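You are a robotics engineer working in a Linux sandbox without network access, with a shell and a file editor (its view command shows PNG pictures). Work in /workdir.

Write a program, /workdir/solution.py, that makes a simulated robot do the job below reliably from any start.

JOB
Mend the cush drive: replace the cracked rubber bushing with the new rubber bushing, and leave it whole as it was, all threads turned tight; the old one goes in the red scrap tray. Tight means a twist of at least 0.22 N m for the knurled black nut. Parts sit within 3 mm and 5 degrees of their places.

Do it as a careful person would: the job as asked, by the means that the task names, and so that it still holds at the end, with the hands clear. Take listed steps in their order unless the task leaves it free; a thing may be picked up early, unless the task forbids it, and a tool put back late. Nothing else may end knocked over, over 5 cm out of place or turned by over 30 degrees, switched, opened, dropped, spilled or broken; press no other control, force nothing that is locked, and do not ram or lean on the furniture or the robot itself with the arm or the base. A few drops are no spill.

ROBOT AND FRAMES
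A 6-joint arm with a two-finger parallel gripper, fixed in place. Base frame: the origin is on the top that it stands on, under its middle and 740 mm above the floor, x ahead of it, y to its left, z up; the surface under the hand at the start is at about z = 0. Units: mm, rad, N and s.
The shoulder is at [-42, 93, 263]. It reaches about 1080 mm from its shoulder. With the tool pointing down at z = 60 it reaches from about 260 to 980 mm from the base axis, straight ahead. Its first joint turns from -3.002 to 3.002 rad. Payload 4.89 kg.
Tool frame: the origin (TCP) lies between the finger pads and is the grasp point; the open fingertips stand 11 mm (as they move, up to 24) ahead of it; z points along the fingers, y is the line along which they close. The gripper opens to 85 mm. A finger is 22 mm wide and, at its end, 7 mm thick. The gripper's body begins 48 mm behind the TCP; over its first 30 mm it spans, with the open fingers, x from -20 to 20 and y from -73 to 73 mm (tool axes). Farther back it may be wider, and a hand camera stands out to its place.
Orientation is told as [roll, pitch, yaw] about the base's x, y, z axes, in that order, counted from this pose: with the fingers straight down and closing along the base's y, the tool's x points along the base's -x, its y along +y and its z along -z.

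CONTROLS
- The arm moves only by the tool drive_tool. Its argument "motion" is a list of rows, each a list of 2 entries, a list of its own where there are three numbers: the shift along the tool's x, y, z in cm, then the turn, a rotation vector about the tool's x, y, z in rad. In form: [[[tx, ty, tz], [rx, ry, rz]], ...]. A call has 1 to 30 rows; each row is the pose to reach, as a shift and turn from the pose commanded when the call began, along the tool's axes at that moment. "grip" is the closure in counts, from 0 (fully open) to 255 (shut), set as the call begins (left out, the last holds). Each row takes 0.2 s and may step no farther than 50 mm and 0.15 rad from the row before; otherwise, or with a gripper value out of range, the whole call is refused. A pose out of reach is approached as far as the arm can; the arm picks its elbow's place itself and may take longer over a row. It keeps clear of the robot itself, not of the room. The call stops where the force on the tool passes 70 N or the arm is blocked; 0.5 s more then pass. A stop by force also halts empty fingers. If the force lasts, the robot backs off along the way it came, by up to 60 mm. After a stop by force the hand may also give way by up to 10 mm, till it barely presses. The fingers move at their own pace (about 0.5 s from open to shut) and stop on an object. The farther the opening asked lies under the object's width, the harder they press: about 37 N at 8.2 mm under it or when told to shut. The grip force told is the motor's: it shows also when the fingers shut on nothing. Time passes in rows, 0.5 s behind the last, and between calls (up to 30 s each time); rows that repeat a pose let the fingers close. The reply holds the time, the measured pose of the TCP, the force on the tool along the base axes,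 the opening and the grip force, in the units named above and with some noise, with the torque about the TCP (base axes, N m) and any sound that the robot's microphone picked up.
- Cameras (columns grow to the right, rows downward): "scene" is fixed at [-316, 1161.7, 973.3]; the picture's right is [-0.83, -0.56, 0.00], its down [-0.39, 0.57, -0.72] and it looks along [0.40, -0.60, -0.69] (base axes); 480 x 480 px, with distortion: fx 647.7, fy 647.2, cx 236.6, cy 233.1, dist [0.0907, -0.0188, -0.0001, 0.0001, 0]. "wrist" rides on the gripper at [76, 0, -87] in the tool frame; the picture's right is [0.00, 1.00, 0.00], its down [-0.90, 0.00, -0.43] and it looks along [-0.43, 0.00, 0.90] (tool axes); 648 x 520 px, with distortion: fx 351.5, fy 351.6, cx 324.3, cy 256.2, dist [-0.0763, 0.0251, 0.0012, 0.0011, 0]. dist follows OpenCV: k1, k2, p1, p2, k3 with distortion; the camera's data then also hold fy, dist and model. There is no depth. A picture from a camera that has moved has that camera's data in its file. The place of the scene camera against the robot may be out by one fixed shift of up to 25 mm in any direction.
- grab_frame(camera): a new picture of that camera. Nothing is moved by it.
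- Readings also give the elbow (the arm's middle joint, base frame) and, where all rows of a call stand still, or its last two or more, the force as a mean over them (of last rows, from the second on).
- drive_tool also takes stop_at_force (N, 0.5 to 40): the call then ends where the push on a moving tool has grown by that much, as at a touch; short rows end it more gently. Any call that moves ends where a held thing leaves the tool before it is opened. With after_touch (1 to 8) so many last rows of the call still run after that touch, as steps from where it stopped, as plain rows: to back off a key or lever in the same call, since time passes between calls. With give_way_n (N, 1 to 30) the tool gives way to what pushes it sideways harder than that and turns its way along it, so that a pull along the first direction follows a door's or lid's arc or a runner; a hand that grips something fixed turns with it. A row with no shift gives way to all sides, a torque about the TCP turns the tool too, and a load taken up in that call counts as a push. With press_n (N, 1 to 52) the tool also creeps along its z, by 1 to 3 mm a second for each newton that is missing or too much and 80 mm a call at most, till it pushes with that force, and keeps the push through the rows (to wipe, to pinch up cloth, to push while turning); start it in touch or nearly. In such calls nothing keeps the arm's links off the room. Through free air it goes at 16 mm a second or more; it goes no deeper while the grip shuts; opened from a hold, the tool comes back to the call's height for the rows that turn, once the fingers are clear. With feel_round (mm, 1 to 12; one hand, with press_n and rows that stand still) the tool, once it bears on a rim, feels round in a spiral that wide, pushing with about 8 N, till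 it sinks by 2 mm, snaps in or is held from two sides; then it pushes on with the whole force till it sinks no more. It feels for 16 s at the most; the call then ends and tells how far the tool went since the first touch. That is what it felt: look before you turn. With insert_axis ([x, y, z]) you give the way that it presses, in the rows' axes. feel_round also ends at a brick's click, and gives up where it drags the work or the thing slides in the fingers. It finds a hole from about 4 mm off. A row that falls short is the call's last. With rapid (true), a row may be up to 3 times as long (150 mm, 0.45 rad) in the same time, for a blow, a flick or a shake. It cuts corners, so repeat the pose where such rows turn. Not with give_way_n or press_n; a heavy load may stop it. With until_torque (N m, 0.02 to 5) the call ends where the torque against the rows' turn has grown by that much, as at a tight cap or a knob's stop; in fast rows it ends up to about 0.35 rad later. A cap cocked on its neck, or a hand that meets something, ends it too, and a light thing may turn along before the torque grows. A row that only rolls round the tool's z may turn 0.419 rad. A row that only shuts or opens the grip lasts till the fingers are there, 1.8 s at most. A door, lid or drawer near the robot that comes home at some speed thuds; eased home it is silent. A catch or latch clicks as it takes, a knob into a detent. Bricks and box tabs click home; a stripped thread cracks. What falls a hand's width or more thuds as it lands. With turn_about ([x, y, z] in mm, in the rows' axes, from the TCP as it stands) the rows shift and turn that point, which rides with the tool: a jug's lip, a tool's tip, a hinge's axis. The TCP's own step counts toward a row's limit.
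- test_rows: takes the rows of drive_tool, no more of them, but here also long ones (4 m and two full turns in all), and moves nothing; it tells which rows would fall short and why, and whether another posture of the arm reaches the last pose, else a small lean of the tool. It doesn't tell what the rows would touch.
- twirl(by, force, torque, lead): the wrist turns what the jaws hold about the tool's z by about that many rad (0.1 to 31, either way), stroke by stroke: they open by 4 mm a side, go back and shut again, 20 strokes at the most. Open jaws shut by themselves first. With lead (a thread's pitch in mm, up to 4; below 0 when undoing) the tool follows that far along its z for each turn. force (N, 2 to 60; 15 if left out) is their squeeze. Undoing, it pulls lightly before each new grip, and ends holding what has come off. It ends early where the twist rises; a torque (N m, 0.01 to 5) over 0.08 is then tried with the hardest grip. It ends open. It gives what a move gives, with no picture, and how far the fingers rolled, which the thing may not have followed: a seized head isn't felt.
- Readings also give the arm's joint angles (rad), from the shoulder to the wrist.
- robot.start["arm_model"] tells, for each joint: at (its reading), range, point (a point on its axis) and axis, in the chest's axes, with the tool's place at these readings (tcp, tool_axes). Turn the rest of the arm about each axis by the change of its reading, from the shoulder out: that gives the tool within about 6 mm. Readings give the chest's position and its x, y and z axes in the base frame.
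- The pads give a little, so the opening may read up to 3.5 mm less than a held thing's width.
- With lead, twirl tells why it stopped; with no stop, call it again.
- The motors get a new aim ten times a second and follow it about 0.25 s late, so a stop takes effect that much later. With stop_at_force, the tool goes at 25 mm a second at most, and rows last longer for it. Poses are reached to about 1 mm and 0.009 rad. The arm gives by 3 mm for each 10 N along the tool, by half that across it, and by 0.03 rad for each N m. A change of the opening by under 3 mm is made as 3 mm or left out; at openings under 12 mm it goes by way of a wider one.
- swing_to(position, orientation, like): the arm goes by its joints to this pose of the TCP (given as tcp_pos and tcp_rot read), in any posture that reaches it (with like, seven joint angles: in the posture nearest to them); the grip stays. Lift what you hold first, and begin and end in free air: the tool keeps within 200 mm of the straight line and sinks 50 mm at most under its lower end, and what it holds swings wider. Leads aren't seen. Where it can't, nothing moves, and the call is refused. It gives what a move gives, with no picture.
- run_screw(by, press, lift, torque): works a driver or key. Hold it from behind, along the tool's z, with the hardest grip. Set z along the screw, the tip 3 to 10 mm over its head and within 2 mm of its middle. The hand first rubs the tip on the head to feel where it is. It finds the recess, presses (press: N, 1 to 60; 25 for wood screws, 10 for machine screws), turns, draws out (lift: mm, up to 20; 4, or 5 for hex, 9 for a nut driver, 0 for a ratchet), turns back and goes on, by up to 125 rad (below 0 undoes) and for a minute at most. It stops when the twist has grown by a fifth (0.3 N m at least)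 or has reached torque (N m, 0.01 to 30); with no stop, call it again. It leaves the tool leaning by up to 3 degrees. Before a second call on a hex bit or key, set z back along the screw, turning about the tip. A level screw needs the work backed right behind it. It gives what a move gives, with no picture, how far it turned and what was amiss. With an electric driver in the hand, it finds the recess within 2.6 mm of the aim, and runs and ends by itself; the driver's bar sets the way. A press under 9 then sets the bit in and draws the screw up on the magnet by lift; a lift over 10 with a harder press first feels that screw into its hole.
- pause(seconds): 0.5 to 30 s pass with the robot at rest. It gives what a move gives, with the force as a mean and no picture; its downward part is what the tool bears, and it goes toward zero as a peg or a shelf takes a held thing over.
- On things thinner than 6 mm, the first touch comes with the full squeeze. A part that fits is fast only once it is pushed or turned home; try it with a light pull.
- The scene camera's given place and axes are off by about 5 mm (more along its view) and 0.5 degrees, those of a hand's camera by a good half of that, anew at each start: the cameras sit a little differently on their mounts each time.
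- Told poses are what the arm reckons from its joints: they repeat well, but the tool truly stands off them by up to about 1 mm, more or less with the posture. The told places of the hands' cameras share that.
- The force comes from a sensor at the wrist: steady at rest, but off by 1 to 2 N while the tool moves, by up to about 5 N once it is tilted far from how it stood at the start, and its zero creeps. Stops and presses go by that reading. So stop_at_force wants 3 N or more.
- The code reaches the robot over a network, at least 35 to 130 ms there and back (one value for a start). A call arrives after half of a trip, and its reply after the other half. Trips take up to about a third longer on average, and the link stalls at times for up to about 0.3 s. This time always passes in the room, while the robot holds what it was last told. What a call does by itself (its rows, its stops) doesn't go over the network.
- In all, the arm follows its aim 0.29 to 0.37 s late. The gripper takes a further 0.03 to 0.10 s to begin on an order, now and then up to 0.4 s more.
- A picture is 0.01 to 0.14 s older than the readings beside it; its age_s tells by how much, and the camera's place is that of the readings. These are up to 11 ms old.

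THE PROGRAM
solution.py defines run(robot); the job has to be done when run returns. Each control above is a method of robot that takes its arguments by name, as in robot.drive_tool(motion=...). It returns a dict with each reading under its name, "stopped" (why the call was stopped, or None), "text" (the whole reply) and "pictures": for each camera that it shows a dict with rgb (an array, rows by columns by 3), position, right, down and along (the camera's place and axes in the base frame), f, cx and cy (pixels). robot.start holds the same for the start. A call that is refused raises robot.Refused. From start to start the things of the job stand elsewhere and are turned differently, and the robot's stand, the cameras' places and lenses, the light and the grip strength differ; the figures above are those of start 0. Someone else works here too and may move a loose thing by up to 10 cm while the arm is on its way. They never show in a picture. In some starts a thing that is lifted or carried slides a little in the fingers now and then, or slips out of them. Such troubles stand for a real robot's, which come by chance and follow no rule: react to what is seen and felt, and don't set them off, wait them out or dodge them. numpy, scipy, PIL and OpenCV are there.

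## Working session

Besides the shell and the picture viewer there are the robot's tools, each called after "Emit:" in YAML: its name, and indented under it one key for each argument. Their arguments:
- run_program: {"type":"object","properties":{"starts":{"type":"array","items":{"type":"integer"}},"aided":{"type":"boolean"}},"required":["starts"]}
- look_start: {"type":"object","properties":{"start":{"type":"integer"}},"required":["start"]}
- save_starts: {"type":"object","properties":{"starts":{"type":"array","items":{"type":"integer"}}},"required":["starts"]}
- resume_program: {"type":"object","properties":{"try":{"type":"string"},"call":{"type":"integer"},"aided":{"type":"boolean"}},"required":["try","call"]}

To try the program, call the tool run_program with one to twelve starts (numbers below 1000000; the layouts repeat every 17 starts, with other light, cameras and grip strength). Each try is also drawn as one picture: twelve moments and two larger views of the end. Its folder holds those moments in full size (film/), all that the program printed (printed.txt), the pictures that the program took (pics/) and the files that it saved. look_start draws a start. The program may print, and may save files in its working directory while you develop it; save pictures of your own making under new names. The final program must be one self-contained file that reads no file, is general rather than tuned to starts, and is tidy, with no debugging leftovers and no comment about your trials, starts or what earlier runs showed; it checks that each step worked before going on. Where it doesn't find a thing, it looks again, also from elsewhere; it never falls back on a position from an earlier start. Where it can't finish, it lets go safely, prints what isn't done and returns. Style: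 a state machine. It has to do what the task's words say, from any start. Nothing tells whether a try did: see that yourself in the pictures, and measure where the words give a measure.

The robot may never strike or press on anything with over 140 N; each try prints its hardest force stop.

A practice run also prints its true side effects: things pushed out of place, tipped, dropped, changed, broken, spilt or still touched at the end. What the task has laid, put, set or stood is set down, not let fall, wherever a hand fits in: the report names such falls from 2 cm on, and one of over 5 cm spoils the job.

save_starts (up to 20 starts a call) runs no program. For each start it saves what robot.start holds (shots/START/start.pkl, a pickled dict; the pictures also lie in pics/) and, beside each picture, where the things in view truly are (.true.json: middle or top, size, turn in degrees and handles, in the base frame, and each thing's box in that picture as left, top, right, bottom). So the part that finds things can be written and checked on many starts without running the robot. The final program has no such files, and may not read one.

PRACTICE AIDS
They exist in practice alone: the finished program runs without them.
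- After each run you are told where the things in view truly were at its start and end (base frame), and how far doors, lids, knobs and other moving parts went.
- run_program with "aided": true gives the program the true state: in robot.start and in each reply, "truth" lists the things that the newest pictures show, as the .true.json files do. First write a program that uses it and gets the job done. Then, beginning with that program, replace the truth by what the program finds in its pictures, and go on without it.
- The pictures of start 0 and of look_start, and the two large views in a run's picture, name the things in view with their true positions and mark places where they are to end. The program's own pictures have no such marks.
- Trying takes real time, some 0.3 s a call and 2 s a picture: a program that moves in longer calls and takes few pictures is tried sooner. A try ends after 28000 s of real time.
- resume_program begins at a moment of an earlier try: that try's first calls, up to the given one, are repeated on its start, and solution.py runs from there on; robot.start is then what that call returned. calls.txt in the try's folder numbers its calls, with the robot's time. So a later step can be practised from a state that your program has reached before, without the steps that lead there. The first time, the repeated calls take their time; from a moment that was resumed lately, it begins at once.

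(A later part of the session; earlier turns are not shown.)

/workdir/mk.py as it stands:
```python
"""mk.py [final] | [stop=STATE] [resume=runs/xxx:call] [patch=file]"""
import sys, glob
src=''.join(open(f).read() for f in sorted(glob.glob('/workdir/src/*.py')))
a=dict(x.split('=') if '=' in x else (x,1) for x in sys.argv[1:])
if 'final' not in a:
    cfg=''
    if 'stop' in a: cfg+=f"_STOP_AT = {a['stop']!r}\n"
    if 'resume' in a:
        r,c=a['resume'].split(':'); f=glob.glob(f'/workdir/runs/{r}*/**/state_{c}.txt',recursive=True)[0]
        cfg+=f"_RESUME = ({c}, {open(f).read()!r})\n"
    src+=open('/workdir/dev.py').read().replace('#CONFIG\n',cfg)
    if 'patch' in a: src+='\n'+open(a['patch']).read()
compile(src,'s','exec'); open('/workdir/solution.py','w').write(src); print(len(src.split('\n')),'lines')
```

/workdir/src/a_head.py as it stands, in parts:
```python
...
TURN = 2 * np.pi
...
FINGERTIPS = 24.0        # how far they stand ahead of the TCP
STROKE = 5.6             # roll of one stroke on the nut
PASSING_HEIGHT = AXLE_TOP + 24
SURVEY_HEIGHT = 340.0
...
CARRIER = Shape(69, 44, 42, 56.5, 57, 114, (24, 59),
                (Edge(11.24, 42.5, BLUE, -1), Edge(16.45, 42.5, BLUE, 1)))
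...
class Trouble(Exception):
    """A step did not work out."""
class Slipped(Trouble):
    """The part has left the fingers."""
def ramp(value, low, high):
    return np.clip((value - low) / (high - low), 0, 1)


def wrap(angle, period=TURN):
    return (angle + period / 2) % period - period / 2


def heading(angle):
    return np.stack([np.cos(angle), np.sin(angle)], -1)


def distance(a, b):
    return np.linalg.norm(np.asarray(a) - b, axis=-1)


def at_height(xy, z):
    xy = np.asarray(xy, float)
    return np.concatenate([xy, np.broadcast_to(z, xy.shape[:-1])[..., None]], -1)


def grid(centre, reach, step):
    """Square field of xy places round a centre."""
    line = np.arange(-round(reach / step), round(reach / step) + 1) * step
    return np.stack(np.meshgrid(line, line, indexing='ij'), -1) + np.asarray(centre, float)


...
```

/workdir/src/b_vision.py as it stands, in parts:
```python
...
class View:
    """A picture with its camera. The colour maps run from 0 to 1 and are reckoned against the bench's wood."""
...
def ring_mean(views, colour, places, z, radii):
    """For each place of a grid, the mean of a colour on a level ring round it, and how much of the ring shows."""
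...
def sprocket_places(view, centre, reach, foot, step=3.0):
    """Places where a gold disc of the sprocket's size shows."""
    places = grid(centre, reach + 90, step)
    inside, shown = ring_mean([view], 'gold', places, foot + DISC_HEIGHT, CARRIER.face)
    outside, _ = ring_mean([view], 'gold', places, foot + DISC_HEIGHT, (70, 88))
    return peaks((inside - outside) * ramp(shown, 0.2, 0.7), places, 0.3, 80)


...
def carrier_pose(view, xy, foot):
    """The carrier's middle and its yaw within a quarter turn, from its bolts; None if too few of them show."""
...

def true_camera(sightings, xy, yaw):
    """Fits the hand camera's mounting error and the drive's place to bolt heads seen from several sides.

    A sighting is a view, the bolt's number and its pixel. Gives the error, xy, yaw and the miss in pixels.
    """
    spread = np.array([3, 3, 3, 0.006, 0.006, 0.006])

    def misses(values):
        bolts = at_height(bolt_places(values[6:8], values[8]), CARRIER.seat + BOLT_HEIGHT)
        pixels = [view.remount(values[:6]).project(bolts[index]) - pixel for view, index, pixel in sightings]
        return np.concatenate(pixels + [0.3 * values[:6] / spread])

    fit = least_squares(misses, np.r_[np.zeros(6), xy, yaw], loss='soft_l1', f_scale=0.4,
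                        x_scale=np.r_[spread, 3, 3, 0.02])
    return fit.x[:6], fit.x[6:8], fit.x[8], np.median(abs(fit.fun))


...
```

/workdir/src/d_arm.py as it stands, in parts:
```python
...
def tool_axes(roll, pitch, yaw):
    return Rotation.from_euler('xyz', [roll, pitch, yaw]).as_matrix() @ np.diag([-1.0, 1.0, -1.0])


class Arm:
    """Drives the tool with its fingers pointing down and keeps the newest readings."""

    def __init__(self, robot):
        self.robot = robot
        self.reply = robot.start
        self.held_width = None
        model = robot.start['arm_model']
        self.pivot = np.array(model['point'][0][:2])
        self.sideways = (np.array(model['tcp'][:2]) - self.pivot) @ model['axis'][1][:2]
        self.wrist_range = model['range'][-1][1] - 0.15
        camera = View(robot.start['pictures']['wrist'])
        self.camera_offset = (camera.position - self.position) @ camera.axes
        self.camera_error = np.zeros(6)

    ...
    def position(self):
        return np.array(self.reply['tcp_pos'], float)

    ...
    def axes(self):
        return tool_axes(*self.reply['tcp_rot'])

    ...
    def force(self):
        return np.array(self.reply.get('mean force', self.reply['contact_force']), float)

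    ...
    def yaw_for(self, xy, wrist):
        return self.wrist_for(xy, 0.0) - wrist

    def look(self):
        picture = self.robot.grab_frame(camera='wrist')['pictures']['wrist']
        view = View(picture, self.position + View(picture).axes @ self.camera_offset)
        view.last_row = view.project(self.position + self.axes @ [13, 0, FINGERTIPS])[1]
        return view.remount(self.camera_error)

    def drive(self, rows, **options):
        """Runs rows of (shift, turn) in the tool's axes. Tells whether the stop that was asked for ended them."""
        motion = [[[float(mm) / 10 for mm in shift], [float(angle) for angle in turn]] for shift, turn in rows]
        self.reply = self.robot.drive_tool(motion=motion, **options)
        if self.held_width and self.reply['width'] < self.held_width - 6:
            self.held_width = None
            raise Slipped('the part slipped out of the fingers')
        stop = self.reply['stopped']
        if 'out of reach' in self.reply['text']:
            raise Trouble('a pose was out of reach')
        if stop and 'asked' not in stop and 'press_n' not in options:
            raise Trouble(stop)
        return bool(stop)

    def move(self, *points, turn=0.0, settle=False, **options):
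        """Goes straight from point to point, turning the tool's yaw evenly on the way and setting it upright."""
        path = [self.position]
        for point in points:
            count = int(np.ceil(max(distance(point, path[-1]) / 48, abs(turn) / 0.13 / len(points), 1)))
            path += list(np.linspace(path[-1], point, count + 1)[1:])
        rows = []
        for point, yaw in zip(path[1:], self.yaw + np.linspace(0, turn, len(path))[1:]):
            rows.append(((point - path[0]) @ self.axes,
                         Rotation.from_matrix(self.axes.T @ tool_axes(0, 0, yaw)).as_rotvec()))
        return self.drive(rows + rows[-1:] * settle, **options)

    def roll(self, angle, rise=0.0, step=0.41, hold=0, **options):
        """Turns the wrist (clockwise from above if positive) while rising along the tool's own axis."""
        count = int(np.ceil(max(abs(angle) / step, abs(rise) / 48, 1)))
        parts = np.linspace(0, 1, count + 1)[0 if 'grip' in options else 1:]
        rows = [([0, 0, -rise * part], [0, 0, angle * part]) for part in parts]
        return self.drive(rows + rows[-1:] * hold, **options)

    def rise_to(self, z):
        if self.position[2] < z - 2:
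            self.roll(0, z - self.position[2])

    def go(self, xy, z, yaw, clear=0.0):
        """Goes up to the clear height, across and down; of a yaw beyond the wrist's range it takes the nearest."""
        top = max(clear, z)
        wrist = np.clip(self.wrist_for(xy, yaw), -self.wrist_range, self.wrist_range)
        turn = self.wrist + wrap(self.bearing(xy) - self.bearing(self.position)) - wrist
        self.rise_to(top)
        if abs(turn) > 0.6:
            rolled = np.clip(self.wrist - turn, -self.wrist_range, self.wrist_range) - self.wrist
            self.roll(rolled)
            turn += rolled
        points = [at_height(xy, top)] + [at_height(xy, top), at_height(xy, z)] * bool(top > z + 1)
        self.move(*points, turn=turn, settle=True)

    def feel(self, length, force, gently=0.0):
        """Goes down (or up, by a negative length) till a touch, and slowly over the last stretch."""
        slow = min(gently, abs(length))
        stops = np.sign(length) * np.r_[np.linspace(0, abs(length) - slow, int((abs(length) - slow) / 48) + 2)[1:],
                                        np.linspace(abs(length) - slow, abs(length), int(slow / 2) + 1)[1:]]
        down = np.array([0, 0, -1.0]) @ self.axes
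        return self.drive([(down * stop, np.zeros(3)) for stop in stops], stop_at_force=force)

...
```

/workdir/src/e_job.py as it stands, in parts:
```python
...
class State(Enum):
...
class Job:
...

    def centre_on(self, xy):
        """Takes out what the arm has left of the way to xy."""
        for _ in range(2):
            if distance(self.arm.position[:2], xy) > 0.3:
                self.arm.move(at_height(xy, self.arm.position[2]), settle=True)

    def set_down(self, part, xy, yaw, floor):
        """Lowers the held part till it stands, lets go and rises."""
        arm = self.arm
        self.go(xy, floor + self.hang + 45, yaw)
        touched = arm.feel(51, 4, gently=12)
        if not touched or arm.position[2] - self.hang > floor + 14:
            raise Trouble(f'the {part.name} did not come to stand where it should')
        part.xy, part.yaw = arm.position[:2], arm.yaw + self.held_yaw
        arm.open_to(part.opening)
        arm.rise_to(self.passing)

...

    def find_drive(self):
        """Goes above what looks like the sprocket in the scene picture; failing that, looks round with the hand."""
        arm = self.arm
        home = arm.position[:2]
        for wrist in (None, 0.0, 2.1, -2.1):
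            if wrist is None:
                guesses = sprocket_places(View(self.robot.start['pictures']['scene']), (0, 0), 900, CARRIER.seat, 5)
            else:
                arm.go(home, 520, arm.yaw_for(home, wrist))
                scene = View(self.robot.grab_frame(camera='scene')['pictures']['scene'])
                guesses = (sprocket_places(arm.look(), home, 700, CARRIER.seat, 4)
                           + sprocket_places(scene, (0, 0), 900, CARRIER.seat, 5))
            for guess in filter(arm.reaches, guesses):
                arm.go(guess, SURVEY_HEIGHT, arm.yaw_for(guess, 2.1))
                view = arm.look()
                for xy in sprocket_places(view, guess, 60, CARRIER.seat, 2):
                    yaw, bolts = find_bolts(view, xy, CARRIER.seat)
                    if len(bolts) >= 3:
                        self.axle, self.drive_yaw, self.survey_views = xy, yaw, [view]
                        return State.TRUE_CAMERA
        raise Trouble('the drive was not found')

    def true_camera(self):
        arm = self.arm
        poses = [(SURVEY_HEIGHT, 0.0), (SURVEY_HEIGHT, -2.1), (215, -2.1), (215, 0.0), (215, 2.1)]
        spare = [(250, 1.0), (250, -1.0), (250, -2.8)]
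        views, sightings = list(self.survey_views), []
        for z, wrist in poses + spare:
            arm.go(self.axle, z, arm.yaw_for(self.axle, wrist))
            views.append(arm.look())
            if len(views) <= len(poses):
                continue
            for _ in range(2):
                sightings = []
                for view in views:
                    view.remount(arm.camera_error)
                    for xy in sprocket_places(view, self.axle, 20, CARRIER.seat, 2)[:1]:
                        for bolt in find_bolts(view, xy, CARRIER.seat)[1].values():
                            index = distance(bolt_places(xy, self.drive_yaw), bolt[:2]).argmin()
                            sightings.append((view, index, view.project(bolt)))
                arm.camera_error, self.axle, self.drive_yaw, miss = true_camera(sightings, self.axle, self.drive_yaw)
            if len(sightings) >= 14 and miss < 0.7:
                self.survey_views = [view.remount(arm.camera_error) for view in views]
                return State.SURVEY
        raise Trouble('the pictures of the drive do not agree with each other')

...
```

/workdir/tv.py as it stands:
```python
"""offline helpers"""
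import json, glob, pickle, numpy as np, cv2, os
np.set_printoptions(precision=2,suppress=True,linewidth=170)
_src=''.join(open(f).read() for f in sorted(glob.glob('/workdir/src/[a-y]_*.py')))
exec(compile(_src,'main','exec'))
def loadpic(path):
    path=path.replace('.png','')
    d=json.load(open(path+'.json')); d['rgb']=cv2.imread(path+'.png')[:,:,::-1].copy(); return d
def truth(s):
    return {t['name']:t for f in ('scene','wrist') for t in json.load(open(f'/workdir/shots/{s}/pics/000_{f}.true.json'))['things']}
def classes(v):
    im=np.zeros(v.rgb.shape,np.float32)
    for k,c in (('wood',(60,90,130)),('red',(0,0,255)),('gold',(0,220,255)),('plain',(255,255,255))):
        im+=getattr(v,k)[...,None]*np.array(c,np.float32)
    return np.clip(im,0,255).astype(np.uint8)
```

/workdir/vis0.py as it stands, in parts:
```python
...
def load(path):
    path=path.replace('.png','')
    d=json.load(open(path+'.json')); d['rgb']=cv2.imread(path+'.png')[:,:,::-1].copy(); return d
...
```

Emit:
run_program:
  starts: [1,5,8,14]
  aided: true

```text
start 1: the program ran to its end; ended at 20 s after 17 calls; force stops 0; side effects: none; picture: runs/014_start1/film.png
truly, at the start (base frame, mm): new rubber bushing middle [671.0, -338.0, 16.0], turned 127.0 degrees; black rubber bushing middle [492.0, -315.0, 61.0], turned -45.0 degrees; gold sprocket carrier middle [534.0, -315.0, 78.0], turned -45.0 degrees; axle collar middle [534.0, -315.0, 108.0], turned -45.0 degrees; knurled black nut middle [534.0, -315.0, 124.0], turned -45.0 degrees; cracked rubber bushing middle [534.0, -357.0, 61.0], turned -45.0 degrees; red scrap tray inside top [672.0, -474.0, 4.0], turned -45.0 degrees; blue brake shoes box middle [230.0, -308.0, 16.0], turned -43.0 degrees
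truly, at the end (base frame, mm): new rubber bushing middle [671.0, -338.0, 16.0], turned 127.0 degrees; gold sprocket carrier middle [534.0, -315.0, 78.0], turned -45.0 degrees; axle collar middle [534.0, -315.0, 108.0], turned -45.0 degrees; knurled black nut middle [534.0, -315.0, 124.0], turned -45.0 degrees; cracked rubber bushing middle [534.0, -357.0, 61.0], turned -45.0 degrees; red scrap tray inside top [672.0, -474.0, 4.0], turned -45.0 degrees; leaflet middle [737.0, -140.0, 133.0], turned -43.0 degrees; red scrap tray middle [672.0, -474.0, 15.0], turned -45.0 degrees; blue brake shoes box middle [230.0, -308.0, 16.0], turned -43.0 degrees; small yellow marked gear middle [541.0, -647.0, 9.0], turned -50.0 degrees
== FIND_DRIVE nut (after call 0)
  1 t2.5 8r  p[200.3,-424.5,362.2] r[-0.004,-0.002,-2.914] q1.4 F[-0.1,-0.2,-0.3] T0.03 w85.2  
  2 t5.1 9r  p[526.4,-300.2,340.8] r[0.004,0.0,-2.915] q2.1 F[-0.5,-0.6,-0.2] T0.01 w85.2  
  3 PIC ([534.0, -315.0, 124.0], -45.0, 0)
== TRUE_CAMERA nut (after call 3)
  4 t7.2 6r  p[526.2,-301.1,340.6] r[0.002,-0.004,-0.829] q0.0 F[-0.2,0.0,0.4] T0.01 w85.2  
  5 t8.4 2r  p[534.6,-316.3,340.3] r[0.002,-0.002,-0.829] q0.0 F[0.1,0.5,0.0] T0.02 w85.2  
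  6 PIC ([534.0, -315.0, 124.0], -45.0, 0)
  7 t10.5 6r  p[534.6,-316.2,340.2] r[0.0,0.0,1.278] q-2.1 F[-0.4,0.1,-0.4] T0.02 w85.2  
  8 t11.7 2r  p[534.6,-316.2,340.2] r[0.0,0.0,1.278] q-2.1 F[-0.4,0.3,-0.1] T0.01 w85.2  
  9 PIC ([534.0, -315.0, 124.0], -45.0, 0)
  10 t13.4 4r  p[535.0,-315.8,214.7] r[0.0,0.0,1.278] q-2.1 F[0.6,0.3,0.5] T0.02 w85.2  
  11 PIC ([534.0, -315.0, 124.0], -45.0, 0)
  12 t15.5 6r  p[535.0,-315.8,214.7] r[-0.003,-0.002,-0.826] q0.0 F[0.2,0.8,0.0] T0.01 w85.2  
  13 t16.6 2r  p[535.0,-315.9,214.7] r[-0.003,-0.002,-0.826] q0.0 F[0.1,0.3,-0.1] T0.02 w85.2  
  14 PIC ([534.0, -315.0, 124.0], -45.0, 0)
  15 t18.7 6r  p[534.8,-315.8,215.1] r[-0.005,0.0,-2.92] q2.1 F[0.0,0.0,-0.2] T0.02 w85.2  
  16 t19.9 2r  p[535.2,-316.7,215.1] r[0.005,0.002,-2.92] q2.1 F[-0.3,0.3,-0.3] T0.03 w85.2  
  17 PIC ([534.0, -315.0, 124.0], -45.0, 0)
== SURVEY nut (after call 17)
axle [533.8, -314.59] yaw 44.58 cam [-2.4  1.5 -5. ] [-6.7  2.9  4.7] tray [ 670.3 -475.1] new [ 671.8 -339.3] spot [ 373.8 -198.6]
== UNSCREW nut (after call 17)

start 5: the program ran to its end; ended at 3 s after 2 calls; force stops 1, the hardest at 77 N; side effects: none; picture: runs/014_start5/film.png
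truly, at the start (base frame, mm): new rubber bushing middle [463.0, -139.0, 16.0], turned -42.0 degrees; black rubber bushing middle [570.0, -115.0, 61.0], turned 0.0 degrees; black rubber bushing middle [570.0, -175.0, 61.0], turned 0.0 degrees; gold sprocket carrier middle [600.0, -145.0, 78.0], turned 0.0 degrees; axle collar middle [600.0, -145.0, 108.0], turned 0.0 degrees; knurled black nut middle [600.0, -145.0, 124.0], turned 0.0 degrees; cracked rubber bushing middle [630.0, -175.0, 61.0], turned 0.0 degrees; red scrap tray inside top [810.0, -160.0, 4.0], turned 0.0 degrees; leaflet middle [709.0, 156.0, 133.0], turned 7.0 degrees
truly, at the end (base frame, mm): new rubber bushing middle [463.0, -139.0, 16.0], turned -42.0 degrees; black rubber bushing middle [630.0, -115.0, 61.0], turned 0.0 degrees; black rubber bushing middle [570.0, -115.0, 61.0], turned 0.0 degrees; black rubber bushing middle [570.0, -175.0, 61.0], turned 0.0 degrees; gold sprocket carrier middle [600.0, -145.0, 78.0], turned 0.0 degrees; axle collar middle [600.0, -145.0, 108.0], turned 0.0 degrees; knurled black nut middle [600.0, -145.0, 124.0], turned 0.0 degrees; cracked rubber bushing middle [630.0, -175.0, 61.0], turned 0.0 degrees; red scrap tray inside top [810.0, -160.0, 4.0], turned 0.0 degrees; leaflet middle [709.0, 156.0, 133.0], turned 7.0 degrees
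== FIND_DRIVE nut (after call 0)
  1 t1.1 1r  p[558.7,293.7,339.7] r[0.0,-0.002,0.002] q0.3 F[0.4,0.5,-0.3] T-0.01 w85.2  
  2 t2.8 7r  p[554.6,285.1,340.8] r[0.106,0.114,-1.393] q1.6 F[-0.1,-0.1,0.3] T-0.01 w85.2 stopped in row 6: the force on the tool passed its limit at 77 N (the readings are from after the stop); the commanded pose is now the measured one 
FIND_DRIVE: stopped in row 6: the force on the tool passed its limit at 77 N (the readings are from after the stop); the commanded pose is now the measured one
== GIVE_UP nut (after call 2)
Not done: the nut is not on the bench.
Not done: the collar is not on the bench.
Not done: the sprocket carrier is not on the bench.
Not done: the cracked bushing is not in the scrap tray.
Not done: the new bushing is not in the drive.
Not done: the sprocket carrier is not in the drive.
Not done: the collar is not in the drive.
Not done: the nut is not in the drive.

start 8: the program ran to its end; ended at 18 s after 17 calls; force stops 0; side effects: none; picture: runs/014_start8/film.png
truly, at the start (base frame, mm): new rubber bushing middle [257.0, -360.0, 16.0], turned -82.0 degrees; black rubber bushing middle [463.0, -357.0, 61.0], turned 135.0 degrees; gold sprocket carrier middle [421.0, -357.0, 78.0], turned 135.0 degrees; axle collar middle [421.0, -357.0, 108.0], turned 135.0 degrees; knurled black nut middle [421.0, -357.0, 124.0], turned 135.0 degrees; red scrap tray inside top [283.0, -198.0, 4.0], turned 135.0 degrees; small yellow marked gear middle [414.0, -25.0, 9.0], turned 130.0 degrees
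truly, at the end (base frame, mm): new rubber bushing middle [257.0, -360.0, 16.0], turned -82.0 degrees; black rubber bushing middle [463.0, -357.0, 61.0], turned 135.0 degrees; gold sprocket carrier middle [421.0, -357.0, 78.0], turned 135.0 degrees; axle collar middle [421.0, -357.0, 108.0], turned 135.0 degrees; knurled black nut middle [421.0, -357.0, 124.0], turned 135.0 degrees; red scrap tray inside top [283.0, -198.0, 4.0], turned 135.0 degrees; red scrap tray middle [283.0, -198.0, 15.0], turned 135.0 degrees; leaflet middle [139.0, -546.0, 133.0], turned 148.0 degrees; small yellow marked gear middle [414.0, -25.0, 9.0], turned 130.0 degrees
== FIND_DRIVE nut (after call 0)
  1 t2.5 8r  p[463.5,-183.8,424.1] r[-0.003,-0.002,-3.126] q2.4 F[-0.1,0.1,0.1] T0.01 w85.2  
  2 t4.2 5r  p[420.4,-335.1,341.0] r[0.005,0.0,-3.126] q2.1 F[-0.2,0.1,0.4] T0.0 w85.2  
  3 PIC ([421.0, -357.0, 124.0], 135.0, 0)
== TRUE_CAMERA nut (after call 3)
  4 t6.3 6r  p[420.4,-335.0,340.9] r[-0.002,-0.003,-1.049] q0.0 F[-0.1,0.3,0.0] T0.02 w85.2  
  5 t7.4 2r  p[417.7,-359.0,339.4] r[-0.002,-0.004,-1.051] q-0.0 F[-0.1,0.5,0.4] T0.01 w85.2  
  6 PIC ([421.0, -357.0, 124.0], 135.0, 0)
  7 t9.4 6r  p[417.9,-358.9,339.6] r[0.0,-0.004,1.044] q-2.1 F[-0.4,0.5,0.0] T0.01 w85.2  
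  8 t10.5 2r  p[417.5,-358.7,340.7] r[-0.005,0.003,1.044] q-2.1 F[0.1,0.0,0.1] T0.0 w85.2  
  9 PIC ([421.0, -357.0, 124.0], 135.0, 0)
  10 t12.1 4r  p[418.2,-359.5,214.6] r[0.0,-0.003,1.042] q-2.1 F[-0.2,0.3,0.2] T0.01 w85.2  
  11 PIC ([421.0, -357.0, 124.0], 135.0, 0)
  12 t14.1 6r  p[418.1,-359.6,214.6] r[-0.005,0.005,-1.052] q0.0 F[-0.4,0.1,-0.2] T0.01 w85.2  
  13 t15.2 2r  p[418.0,-358.8,214.6] r[0.003,0.002,-1.053] q-0.0 F[-0.2,-0.1,-0.5] T0.01 w85.2  
  14 PIC ([421.0, -357.0, 124.0], 135.0, 0)
  15 t17.2 6r  p[417.8,-358.8,214.7] r[0.002,0.0,3.128] q2.1 F[-0.1,-0.2,0.1] T0.0 w85.2  
  16 t18.3 2r  p[418.0,-358.7,215.9] r[0.002,0.0,3.13] q2.1 F[-0.3,-0.1,-0.1] T0.0 w85.2  
  17 PIC ([421.0, -357.0, 124.0], 135.0, 0)
== SURVEY nut (after call 17)
axle [420.65, -357.46] yaw 45.09 cam [-0.9 -0.2 -1.3] [ 0.5 -1.2 -0.1] tray [ 281.1 -198.5] new [ 256.7 -360.6] spot [ 576.6 -237.5]
== UNSCREW nut (after call 17)

start 14: the program ran to its end; ended at 19 s after 17 calls; force stops 0; side effects: none; picture: runs/014_start14/film.png
truly, at the start (base frame, mm): new rubber bushing middle [348.0, 360.0, 16.0], turned 40.0 degrees; black rubber bushing middle [357.0, 449.0, 61.0], turned -135.0 degrees; gold sprocket carrier middle [357.0, 491.0, 78.0], turned -135.0 degrees; axle collar middle [357.0, 491.0, 108.0], turned -135.0 degrees; knurled black nut middle [357.0, 491.0, 124.0], turned -135.0 degrees; cracked rubber bushing middle [315.0, 491.0, 61.0], turned -135.0 degrees; red scrap tray inside top [198.0, 354.0, 4.0], turned -135.0 degrees; leaflet middle [488.0, 238.0, 133.0], turned -144.0 degrees
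truly, at the end (base frame, mm): new rubber bushing middle [348.0, 360.0, 16.0], turned 40.0 degrees; gold sprocket carrier middle [357.0, 491.0, 78.0], turned -135.0 degrees; axle collar middle [357.0, 491.0, 108.0], turned -135.0 degrees; knurled black nut middle [357.0, 491.0, 124.0], turned -135.0 degrees; cracked rubber bushing middle [315.0, 491.0, 61.0], turned -135.0 degrees; red scrap tray inside top [198.0, 354.0, 4.0], turned -135.0 degrees; red scrap tray middle [198.0, 354.0, 15.0], turned -135.0 degrees; leaflet middle [488.0, 238.0, 133.0], turned -144.0 degrees; blue brake shoes box middle [364.0, 795.0, 16.0], turned -133.0 degrees; small yellow marked gear middle [25.0, 484.0, 9.0], turned -140.0 degrees
== FIND_DRIVE nut (after call 0)
  1 t1.6 4r  p[407.5,241.8,401.3] r[-0.002,-0.003,-1.298] q1.6 F[0.6,0.6,-1.2] T0.0 w85.1  
  2 t3.8 7r  p[364.0,510.7,340.0] r[0.0,-0.002,-1.295] q2.1 F[0.6,-0.3,-1.2] T0.0 w85.1  
  3 PIC ([357.0, 491.0, 124.0], -135.0, 0)
== TRUE_CAMERA nut (after call 3)
  4 t5.9 6r  p[364.5,509.6,340.2] r[0.0,0.004,0.783] q0.0 F[0.8,-0.4,-0.1] T0.02 w85.1  
  5 t7.1 2r  p[362.5,488.5,339.6] r[0.002,-0.01,0.78] q0.0 F[0.5,0.1,-0.9] T0.01 w85.1  
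  6 PIC ([357.0, 491.0, 124.0], -135.0, 0)
  7 t9.2 6r  p[362.5,488.7,340.1] r[-0.003,0.0,2.878] q-2.1 F[0.8,-0.2,-0.5] T0.0 w85.1  
  8 t10.3 2r  p[363.7,487.7,340.1] r[-0.004,0.0,2.875] q-2.1 F[0.8,0.0,-0.8] T0.0 w85.1  
  9 PIC ([357.0, 491.0, 124.0], -135.0, 0)
  10 t12.0 4r  p[362.7,487.4,214.6] r[0.004,0.004,2.883] q-2.1 F[0.9,0.1,-0.7] T0.01 w85.1  
  11 PIC ([357.0, 491.0, 124.0], -135.0, 0)
  12 t14.0 6r  p[362.8,487.4,214.7] r[-0.004,0.003,0.78] q0.0 F[0.8,0.4,-0.6] T0.0 w85.1  
  13 t15.2 2r  p[362.6,488.6,215.4] r[-0.003,0.003,0.784] q-0.0 F[1.0,-0.2,-0.2] T0.0 w85.1  
  14 PIC ([357.0, 491.0, 124.0], -135.0, 0)
  15 t17.3 6r  p[363.2,488.6,215.4] r[-0.002,0.0,-1.321] q2.1 F[0.2,-0.9,-0.3] T0.01 w85.1  
  16 t18.4 2r  p[363.5,487.4,214.2] r[-0.002,0.0,-1.316] q2.1 F[0.6,0.3,-0.1] T0.01 w85.1  
  17 PIC ([357.0, 491.0, 124.0], -135.0, 0)
== SURVEY nut (after call 17)
axle [357.11, 490.54] yaw 44.73 cam [-4.8 -0.2 -9.8] [ 0.1 -1.7  4.7] tray [197.4 351.8] new [347.7 358.2] spot [517.1 614.5]
== UNSCREW nut (after call 17)
```

```bash
cd /workdir; ls runs | tail -5
```

```text
013_start0
014_start1
014_start14
014_start5
014_start8
```

View /workdir/runs/014_start5/film.png

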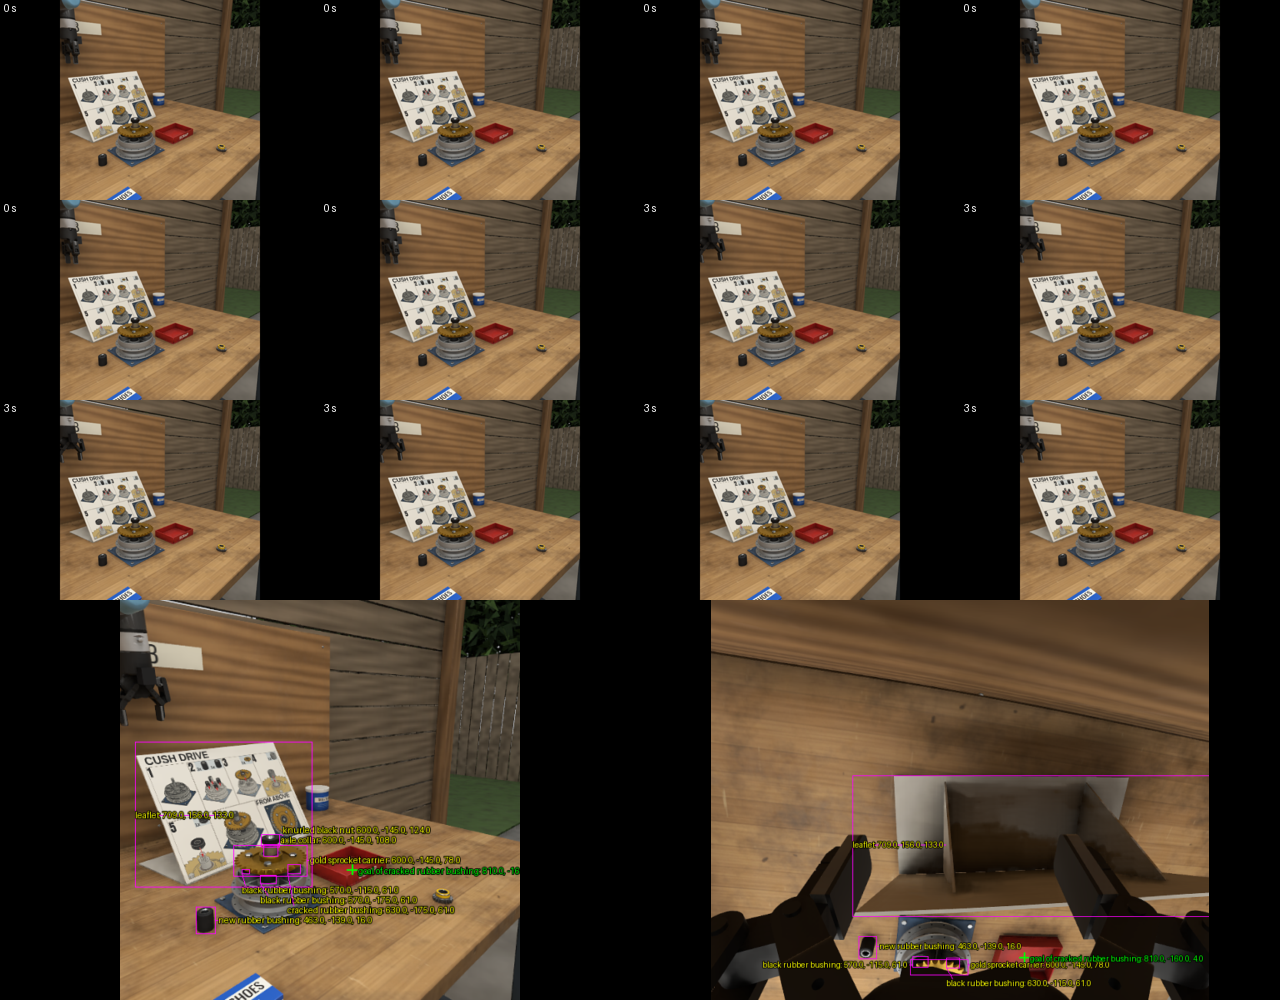

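```bash
cd /workdir && cat > solution.py <<'E'
import numpy as np
from scipy.spatial.transform import Rotation as Ro
np.set_printoptions(precision=1,suppress=True,sign=' ')
def run(robot):
    r=robot.start; R=np.diag([-1.,1,-1]); p=np.array(r['tcp_pos']); rot0=np.array(r['tcp_rot'])
    def mv(d,hold=1,n=1,**kw):
        nonlocal p
        d=np.array(d,float); rows=[[(R@d*k/n/10).tolist(),[0,0,0]] for k in range(1,n+1)]; rows+=rows[-1:]*hold
        r=robot.drive_tool(motion=rows,**kw); p=p+d
        print(d,hold,'err',np.array(r['tcp_pos'])-p,(np.array(r['tcp_rot'])-rot0)*1000)
    mv([0,0,0]); mv([-90,40,0],n=3); mv([0,0,0],hold=5); mv([0,0,0],hold=5)
    for k in range(6): mv([.3,0,0])
    for k in range(6): mv([-.3,0,0])
    for k in range(4): mv([0,.5,0])
    for k in range(4): mv([0,-.5,0])
    for k in range(3): mv([0,0,-10])
    for k in range(3): mv([0,0,10])
    for k in range(2): mv([0,0,-30],stop_at_force=6)
    for k in range(2): mv([0,0,40]); mv([0,0,-40]); 
    for k in range(2): mv([20,0,0]); mv([-20,0,0]); 
E
```

```text
(no output)
```

Emit:
run_program:
  starts: [0]
  aided: true

```text
start 0: the program ran to its end; ended at 50 s after 40 calls; force stops 0; side effects: none; picture: runs/015_start0/film.png
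truly, at the start (base frame, mm): new rubber bushing middle [278.0, 594.0, 16.0], turned -83.0 degrees; black rubber bushing middle [125.0, 630.0, 61.0], turned -90.0 degrees; gold sprocket carrier middle [155.0, 600.0, 78.0], turned -90.0 degrees; axle collar middle [155.0, 600.0, 108.0], turned -90.0 degrees; knurled black nut middle [155.0, 600.0, 124.0], turned -90.0 degrees; red scrap tray inside top [140.0, 390.0, 4.0], turned -90.0 degrees; leaflet middle [474.0, 552.0, 133.0], turned -81.0 degrees; red scrap tray middle [140.0, 390.0, 15.0], turned -90.0 degrees
truly, at the end (base frame, mm): new rubber bushing middle [278.0, 594.0, 16.0], turned -83.0 degrees; black rubber bushing middle [125.0, 630.0, 61.0], turned -90.0 degrees; gold sprocket carrier middle [155.0, 600.0, 78.0], turned -90.0 degrees; axle collar middle [155.0, 600.0, 108.0], turned -90.0 degrees; knurled black nut middle [155.0, 600.0, 124.0], turned -90.0 degrees; red scrap tray inside top [140.0, 390.0, 4.0], turned -90.0 degrees; leaflet middle [474.0, 552.0, 133.0], turned -81.0 degrees; red scrap tray middle [140.0, 390.0, 15.0], turned -90.0 degrees
[ 0.  0.  0.] 1 err [-0.1  0.  -0.2] [-2.  0.  0.]
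[-90.  40.   0.] 1 err [-0.3  0.4 -0.5] [-2.  0.  0.]
[ 0.  0.  0.] 5 err [-0.1  0.2 -0.5] [-2.  0.  0.]
[ 0.  0.  0.] 5 err [-0.1  0.2 -0.5] [-2.  0.  0.]
[ 0.3  0.   0. ] 1 err [-0.4  0.2 -0.5] [-2.  0.  0.]
[ 0.3  0.   0. ] 1 err [-0.7  0.2 -0.5] [-2.  0.  0.]
[ 0.3  0.   0. ] 1 err [-0.   0.7 -0.4] [-2.  0.  0.]
[ 0.3  0.   0. ] 1 err [-0.  -0.1 -0.5] [ 0.  0.  0.]
[ 0.3  0.   0. ] 1 err [-0.3 -0.1 -0.4] [-2.  0.  0.]
[ 0.3  0.   0. ] 1 err [-0.6 -0.1 -0.4] [-2.  0.  0.]
[-0.3  0.   0. ] 1 err [-0.3 -0.1 -0.4] [-2.  0.  0.]
[-0.3  0.   0. ] 1 err [-0.  -0.1 -0.4] [-2.  0.  0.]
[-0.3  0.   0. ] 1 err [ 0.3 -0.1 -0.4] [-2.  0.  0.]
[-0.3  0.   0. ] 1 err [-0.   0.7 -0.4] [-2.  0.  0.]
[-0.3  0.   0. ] 1 err [-0.2  0.2 -0.5] [-2.  0.  0.]
[-0.3  0.   0. ] 1 err [ 0.2  0.2 -0.5] [-2.  0.  0.]
[ 0.   0.5  0. ] 1 err [ 0.2 -0.3 -0.5] [-2.  0.  0.]
[ 0.   0.5  0. ] 1 err [ 0.1  0.6 -0.7] [-2.  0.  0.]
[ 0.   0.5  0. ] 1 err [ 0.1  0.1 -0.7] [-2.  0.  0.]
[ 0.   0.5  0. ] 1 err [-0.5  0.4 -0.4] [-2.  0.  0.]
[ 0.  -0.5  0. ] 1 err [ 0.3  0.3 -0.5] [ 0.  0.  0.]
[ 0.  -0.5  0. ] 1 err [ 0.2  0.8 -0.5] [-2.  0.  0.]
[ 0.  -0.5  0. ] 1 err [ 0.1 -0.4 -0.4] [ 0.  0.  0.]
[ 0.  -0.5  0. ] 1 err [ 0.1  0.1 -0.5] [-2.  0.  0.]
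[  0.   0. -10.] 1 err [-0.1  0.3  0.1] [-2.  0.  0.]
[  0.   0. -10.] 1 err [ 0.1  0.3 -0.2] [-2.  0.  0.]
[  0.   0. -10.] 1 err [ 0.1  0.3 -0.3] [-2.  0.  0.]
[  0.   0.  10.] 1 err [ 0.   0.2  0. ] [-2.  0.  0.]
[  0.   0.  10.] 1 err [-0.1  0.2 -0.1] [ 0.  0.  0.]
[  0.   0.  10.] 1 err [-0.1 -0.1  0.2] [ 0.  0.  0.]
[  0.   0. -30.] 1 err [ 0.  -0.1 -0.1] [-2.  0.  0.]
[  0.   0. -30.] 1 err [ 0.  -0.2  0. ] [-2.  0.  0.]
[  0.   0.  40.] 1 err [ 0.2  0.2 -0.3] [-2.  0.  0.]
[  0.   0. -40.] 1 err [ 0.2  0.3  0.2] [-2.  0.  0.]
[  0.   0.  40.] 1 err [-0.5  0.  -0.5] [ 0.  0.  0.]
[  0.   0. -40.] 1 err [-0.5  0.4 -0.4] [-2.  0.  0.]
[ 20.   0.   0.] 1 err [-0.4  0.3 -0.2] [-2.  0.  0.]
[-20.   0.   0.] 1 err [-0.5 -0.1 -0.3] [ 0.  0.  0.]
[ 20.   0.   0.] 1 err [-0.3 -0.2 -0.3] [-2.  0.  0.]
[-20.   0.   0.] 1 err [-0.3  0.  -0.7] [ 0.  0.  0.]
```

```bash
cd /workdir && cat > /tmp/t1.py <<'E'
import sys,time; sys.path.insert(0,'/workdir')
from tv import *
A=[];B=[]
for s in range(57):
    d=pickle.load(open(f'/workdir/shots/{s}/start.pkl','rb')); T=truth(s); c=np.array(T['gold sprocket carrier']['centre'][:2])
    view=View(d['pictures']['scene']); places=grid((0,0),990,5.)
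    inside, shown = ring_mean([view], 'gold', places, 94, CARRIER.face)
    outside, _ = ring_mean([view], 'gold', places, 94, (70, 88))
    sc=(inside - outside) * ramp(shown, 0.2, 0.7); D=distance(places,c)
    A.append(sc[D<40].max()); B.append(sc[D>90].max())
print(np.sort(A)[:12],np.sort(B)[-12:])
E
python3 /tmp/t1.py
```

```text
[0.68 0.69 0.71 0.71 0.73 0.73 0.74 0.74 0.75 0.75 0.75 0.76] [0.29 0.29 0.29 0.29 0.3  0.3  0.3  0.3  0.31 0.31 0.32 0.34]
```

```bash
cd /workdir && python3 - <<'E'
p='src/b_vision.py'; s=open(p).read()
s=s.replace("places, 0.3, 80)","places, 0.45, 80)")
open(p,'w').write(s)

p='src/d_arm.py'; s=open(p).read()
s=s.replace('''    """Drives the tool with its fingers pointing down and keeps the newest readings."""
''','''    """Drives the tool with its fingers pointing down. Rows count from the commanded pose, so it tracks that."""
''')
s=s.replace('''        self.held_width = None
        model =''','''        self.aim, self.aim_axes = self.position, self.axes
        self.held_width = None
        model =''')
a=s.index("    def drive(self"); b=s.index("    def roll(self")
s=s[:a]+'''    def drive(self, rows, **options):
        """Runs rows of (shift, turn) in the tool's axes. Tells whether the stop that was asked for ended them."""
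        motion = [[[float(mm) / 10 for mm in shift], [float(angle) for angle in turn]] for shift, turn in rows]
        self.reply = self.robot.drive_tool(motion=motion, **options)
        stop, short = self.reply['stopped'], 'out of reach' in self.reply['text']
        way = self.aim_axes @ rows[-1][0]
        if stop and 'stop_at_force' in options and 'asked' in stop and not np.any(rows[-1][1]):
            self.aim = self.aim + way * ((self.position - self.aim) @ way) / (way @ way)
        elif stop or short or 'feel_round' in options:
            self.aim, self.aim_axes = self.position, self.axes
        else:
            self.aim = self.aim + way
            self.aim_axes = self.aim_axes @ Rotation.from_rotvec(rows[-1][1]).as_matrix()
        if 'press_n' in options:
            self.aim[2] = self.position[2] - GIVE * self.force[2]
        if self.held_width and self.reply['width'] < self.held_width - 6:
            self.held_width = None
            raise Slipped('the part slipped out of the fingers')
        if short or stop and 'asked' not in stop and 'press_n' not in options:
            raise Trouble(stop or 'a pose was out of reach')
        return bool(stop)

    def move(self, *points, turn=0.0, free=True, **options):
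        """Goes straight from point to point, turning the tool's yaw evenly on the way and setting it upright."""
        path = [self.aim]
        for point in points:
            count = int(np.ceil(max(distance(point, path[-1]) / 48, abs(turn) / 0.13 / len(points), 1)))
            path += list(np.linspace(path[-1], point, count + 1)[1:])
        yaws = self.yaw + np.linspace(0, turn, len(path))
        rows = [((point - self.aim) @ self.aim_axes,
                 Rotation.from_matrix(self.aim_axes.T @ tool_axes(0, 0, yaw)).as_rotvec())
                for point, yaw in zip(path[1:], yaws[1:])]
        stopped = self.drive(rows + rows[-1:], **options)
        if free:
            lag = Rotation.from_matrix(self.axes @ self.aim_axes.T).as_rotvec()
            self.aim = self.aim + 0.2 * (self.position - self.aim)
            self.aim_axes = Rotation.from_rotvec(0.3 * lag).as_matrix() @ self.aim_axes
        return stopped

'''+s[b:]
s=s.replace('''        if abs(turn) > 0.6:
            rolled = np.clip(self.wrist - turn, -self.wrist_range, self.wrist_range) - self.wrist
            self.roll(rolled)
            turn += rolled
''','''        if abs(turn) > 0.6:
            rolled = np.clip(self.wrist - turn, -self.wrist_range, self.wrist_range) - self.wrist
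            if distance(self.aim[:2], xy) < 2 and z >= clear and abs(self.aim[2] - z) < 2:
                self.roll(rolled, hold=1)
                return
            self.roll(rolled)
            turn += rolled
''')
s=s.replace("self.move(*points, turn=turn, settle=True)","self.move(*points, turn=turn)")
s=s.replace("down = np.array([0, 0, -1.0]) @ self.axes","down = np.array([0, 0, -1.0]) @ self.aim_axes")
s=s.replace("self.roll(0, z - self.position[2])","self.roll(0, z - self.aim[2], hold=1)")
open(p,'w').write(s)

p='src/a_head.py'; s=open(p).read()
s=s.replace("STROKE = 5.6 ","GIVE = 0.3               # mm that the arm yields along the tool for each N\nSTROKE = 5.6 ")
open(p,'w').write(s)

p='src/e_job.py'; s=open(p).read()
s=s.replace(", settle=True)\n        self.centre_on(xy)",")").replace(", settle=True)\n        self.centre_on(aim)",")")
a=s.index("    def centre_on"); b=s.index("    def set_down")
s=s[:a]+s[b:]
a=s.index("    def find_drive"); b=s.index("    def true_camera")
s=s[:a]+'''    def find_drive(self):
        """Goes above what looks like the sprocket. If nothing does, the hand feels its way to other viewpoints."""
        arm = self.arm
        home, bearing = arm.position[:2], np.arctan2(*(arm.position[:2] - arm.pivot)[::-1])
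        vantages = [home] + [arm.pivot + 480 * heading(bearing + side) for side in (0, 0.7, -0.7)]
        for vantage in [None] + vantages:
            if vantage is None:
                views = [View(self.robot.start['pictures']['scene'])]
            else:
                arm.rise_to(500)
                arm.move(at_height(vantage, 500), stop_at_force=8)
                views = [arm.look(), View(self.robot.grab_frame(camera='scene')['pictures']['scene'])]
            guesses = [xy for view in views for xy in sprocket_places(view, (0, 0), 900, CARRIER.seat, 5)]
            for guess in filter(arm.reaches, guesses):
                arm.go(guess, SURVEY_HEIGHT, arm.yaw)
                view = arm.look()
                for xy in sprocket_places(view, guess, 60, CARRIER.seat, 2):
                    pose = carrier_pose(view, xy, CARRIER.seat)
                    if pose:
                        (self.axle, self.drive_yaw), self.survey_views = pose, [view]
                        return State.TRUE_CAMERA
        raise Trouble('the drive was not found')

'''+s[b:]
s=s.replace('''        poses = [(SURVEY_HEIGHT, 0.0), (SURVEY_HEIGHT, -2.1), (215, -2.1), (215, 0.0), (215, 2.1)]
''','''        high = [wrap(arm.wrist + third) for third in (TURN / 3, -TURN / 3)]
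        poses = [(SURVEY_HEIGHT, wrist) for wrist in sorted(high, reverse=True)]
        poses += [(215, wrist) for wrist in (-2.1, 0.0, 2.1)]
''')
s=s.replace("arm.go(self.axle, z, arm.yaw_for(self.axle, wrist))","arm.go(above, z, arm.yaw_for(above, wrist))").replace("views, sightings = list(self.survey_views), []","views, above = list(self.survey_views), self.axle")
open(p,'w').write(s)
E
python3 mk.py
```

```text
1151 lines
```

Emit:
run_program:
  starts: [5]
  aided: true

```text
start 5: the program ran to its end; ended at 363 s after 193 calls; force stops 0; side effects: none; picture: runs/016_start5/film.png
truly, at the start (base frame, mm): new rubber bushing middle [463.0, -139.0, 16.0], turned -42.0 degrees; black rubber bushing middle [570.0, -115.0, 61.0], turned 0.0 degrees; black rubber bushing middle [570.0, -175.0, 61.0], turned 0.0 degrees; gold sprocket carrier middle [600.0, -145.0, 78.0], turned 0.0 degrees; axle collar middle [600.0, -145.0, 108.0], turned 0.0 degrees; knurled black nut middle [600.0, -145.0, 124.0], turned 0.0 degrees; cracked rubber bushing middle [630.0, -175.0, 61.0], turned 0.0 degrees; red scrap tray inside top [810.0, -160.0, 4.0], turned 0.0 degrees; leaflet middle [709.0, 156.0, 133.0], turned 7.0 degrees
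truly, at the end (base frame, mm): new rubber bushing middle [630.0, -175.0, 61.0], turned 64.0 degrees; black rubber bushing middle [570.0, -115.0, 61.0], turned 0.0 degrees; black rubber bushing middle [570.0, -175.0, 61.0], turned 0.0 degrees; gold sprocket carrier middle [600.0, -145.0, 78.0], turned 0.0 degrees; axle collar middle [600.0, -145.0, 108.0], turned 0.0 degrees; knurled black nut middle [600.0, -145.0, 124.0], turned 151.0 degrees; cracked rubber bushing middle [808.0, -158.0, 20.0], turned 0.0 degrees; red scrap tray inside top [810.0, -160.0, 4.0], turned 0.0 degrees; red scrap tray middle [810.0, -160.0, 15.0], turned 0.0 degrees; leaflet middle [709.0, 156.0, 133.0], turned 7.0 degrees; blue brake shoes box middle [380.0, -355.0, 16.0], turned 2.0 degrees
2.304] q-2.8 F[0.13,0.4,0.33] T-0.01 w33.7  
  172 t308.4 14r {'until_torque': 0.12} p[600.9,-145.1,148.6] r[-0.005,0.0,2.983] q2.8 F[-2.9,6.2,1.5] T0.04 w33.2  
  173 t312.8 15r {'grip': 119} p[601.2,-146.5,148.0] r[0.002,-0.002,2.293] q-2.8 F[0.2,0.8,0.3] T0.01 w45.2  
  174 t314.7 2r {'grip': 255} p[601.3,-146.3,148.1] r[0.0,-0.002,2.293] q-2.8 F[0.31,0.24,0.41] T0.02 w34.0  
  175 t318.6 14r {'until_torque': 0.12} p[601.7,-145.0,146.5] r[-0.004,0.002,2.974] q2.8 F[1.7,4.5,0.1] T0.03 w34.0  
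  176 t322.9 15r {'grip': 119} p[601.5,-146.2,146.7] r[-0.002,0.001,2.304] q-2.8 F[-0.2,0.7,0.2] T-0.01 w44.9  
  177 t324.2 2r {'grip': 255} p[601.5,-146.3,146.9] r[-0.003,0.004,2.3] q-2.8 F[-0.09,0.61,0.31] T0.01 w34.0  
  178 t329.1 14r {'until_torque': 0.12} p[599.6,-145.1,145.6] r[-0.005,-0.002,2.979] q2.8 F[-5.2,4.3,2.0] T0.04 w32.8  
  179 t333.5 15r {'grip': 119} p[601.5,-146.3,145.4] r[0.0,-0.002,2.3] q-2.8 F[-0.2,-0.2,0.4] T0.01 w45.2  
  180 t334.8 2r {'grip': 255} p[601.5,-146.3,145.5] r[0.0,-0.002,2.3] q-2.8 F[0.06,0.09,0.35] T0.01 w33.7  
  181 t339.5 14r {'until_torque': 0.12} p[600.6,-145.2,144.0] r[-0.008,-0.002,2.979] q2.8 F[-3.4,6.1,1.2] T0.04 w33.2  
  182 t343.8 15r {'grip': 119} p[601.2,-146.3,144.1] r[0.0,-0.002,2.297] q-2.8 F[0.1,0.1,-0.1] T0.02 w45.2  
  183 t345.2 2r {'grip': 255} p[601.4,-146.2,144.3] r[-0.002,-0.002,2.295] q-2.8 F[0.34,0.11,-0.22] T0.02 w34.0  
  184 t349.1 14r {'until_torque': 0.12} p[601.8,-145.0,142.5] r[-0.005,0.002,2.977] q2.8 F[-0.6,3.5,0.1] T0.05 w34.0  
  185 t353.5 15r {'grip': 119} p[601.3,-146.5,143.1] r[0.0,-0.003,2.299] q-2.8 F[-0.3,0.4,0.1] T0.01 w44.9  
  186 t354.8 2r {'grip': 255} p[601.3,-146.4,143.5] r[0.0,-0.003,2.299] q-2.8 F[0.01,0.18,0.89] T0.03 w34.0  
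  187 t355.9 14r {'until_torque': 0.12} p[600.7,-147.3,142.8] r[0.001,-0.002,1.883] q-2.4 F[1.2,0.2,0.3] T-0.52 w32.8 TORQUE 
== TIGHTEN nut (after call 187)
  188 t357.1 2r  p[600.7,-147.3,142.9] r[0.002,-0.002,1.869] q-2.4 F[-0.3,0.1,-0.2] T0.31 w32.8  
  189 t358.1 2r  p[600.6,-147.3,142.9] r[0.001,-0.002,1.834] q-2.3 F[-0.9,-0.3,0.2] T0.46 w32.8  
twist [0.31, 0.46]
  190 t359.5 2r {'grip': 119} p[600.6,-147.3,142.9] r[0.002,-0.002,1.819] q-2.3 F[-0.26,-0.1,0.04] T0.0 w45.2  
== FINISH  (after call 190)
  191 t360.8 3r  p[600.8,-147.3,215.6] r[0.002,-0.002,1.819] q-2.3 F[-0.2,-0.3,-0.3] T-0.01 w45.2  
  192 PIC
nut check None
  193 t362.4 4r  p[601.5,-147.0,340.9] r[0.002,-0.002,1.819] q-2.3 F[0.1,0.2,-0.4] T0.0 w45.2  
The cush drive is mended.
```

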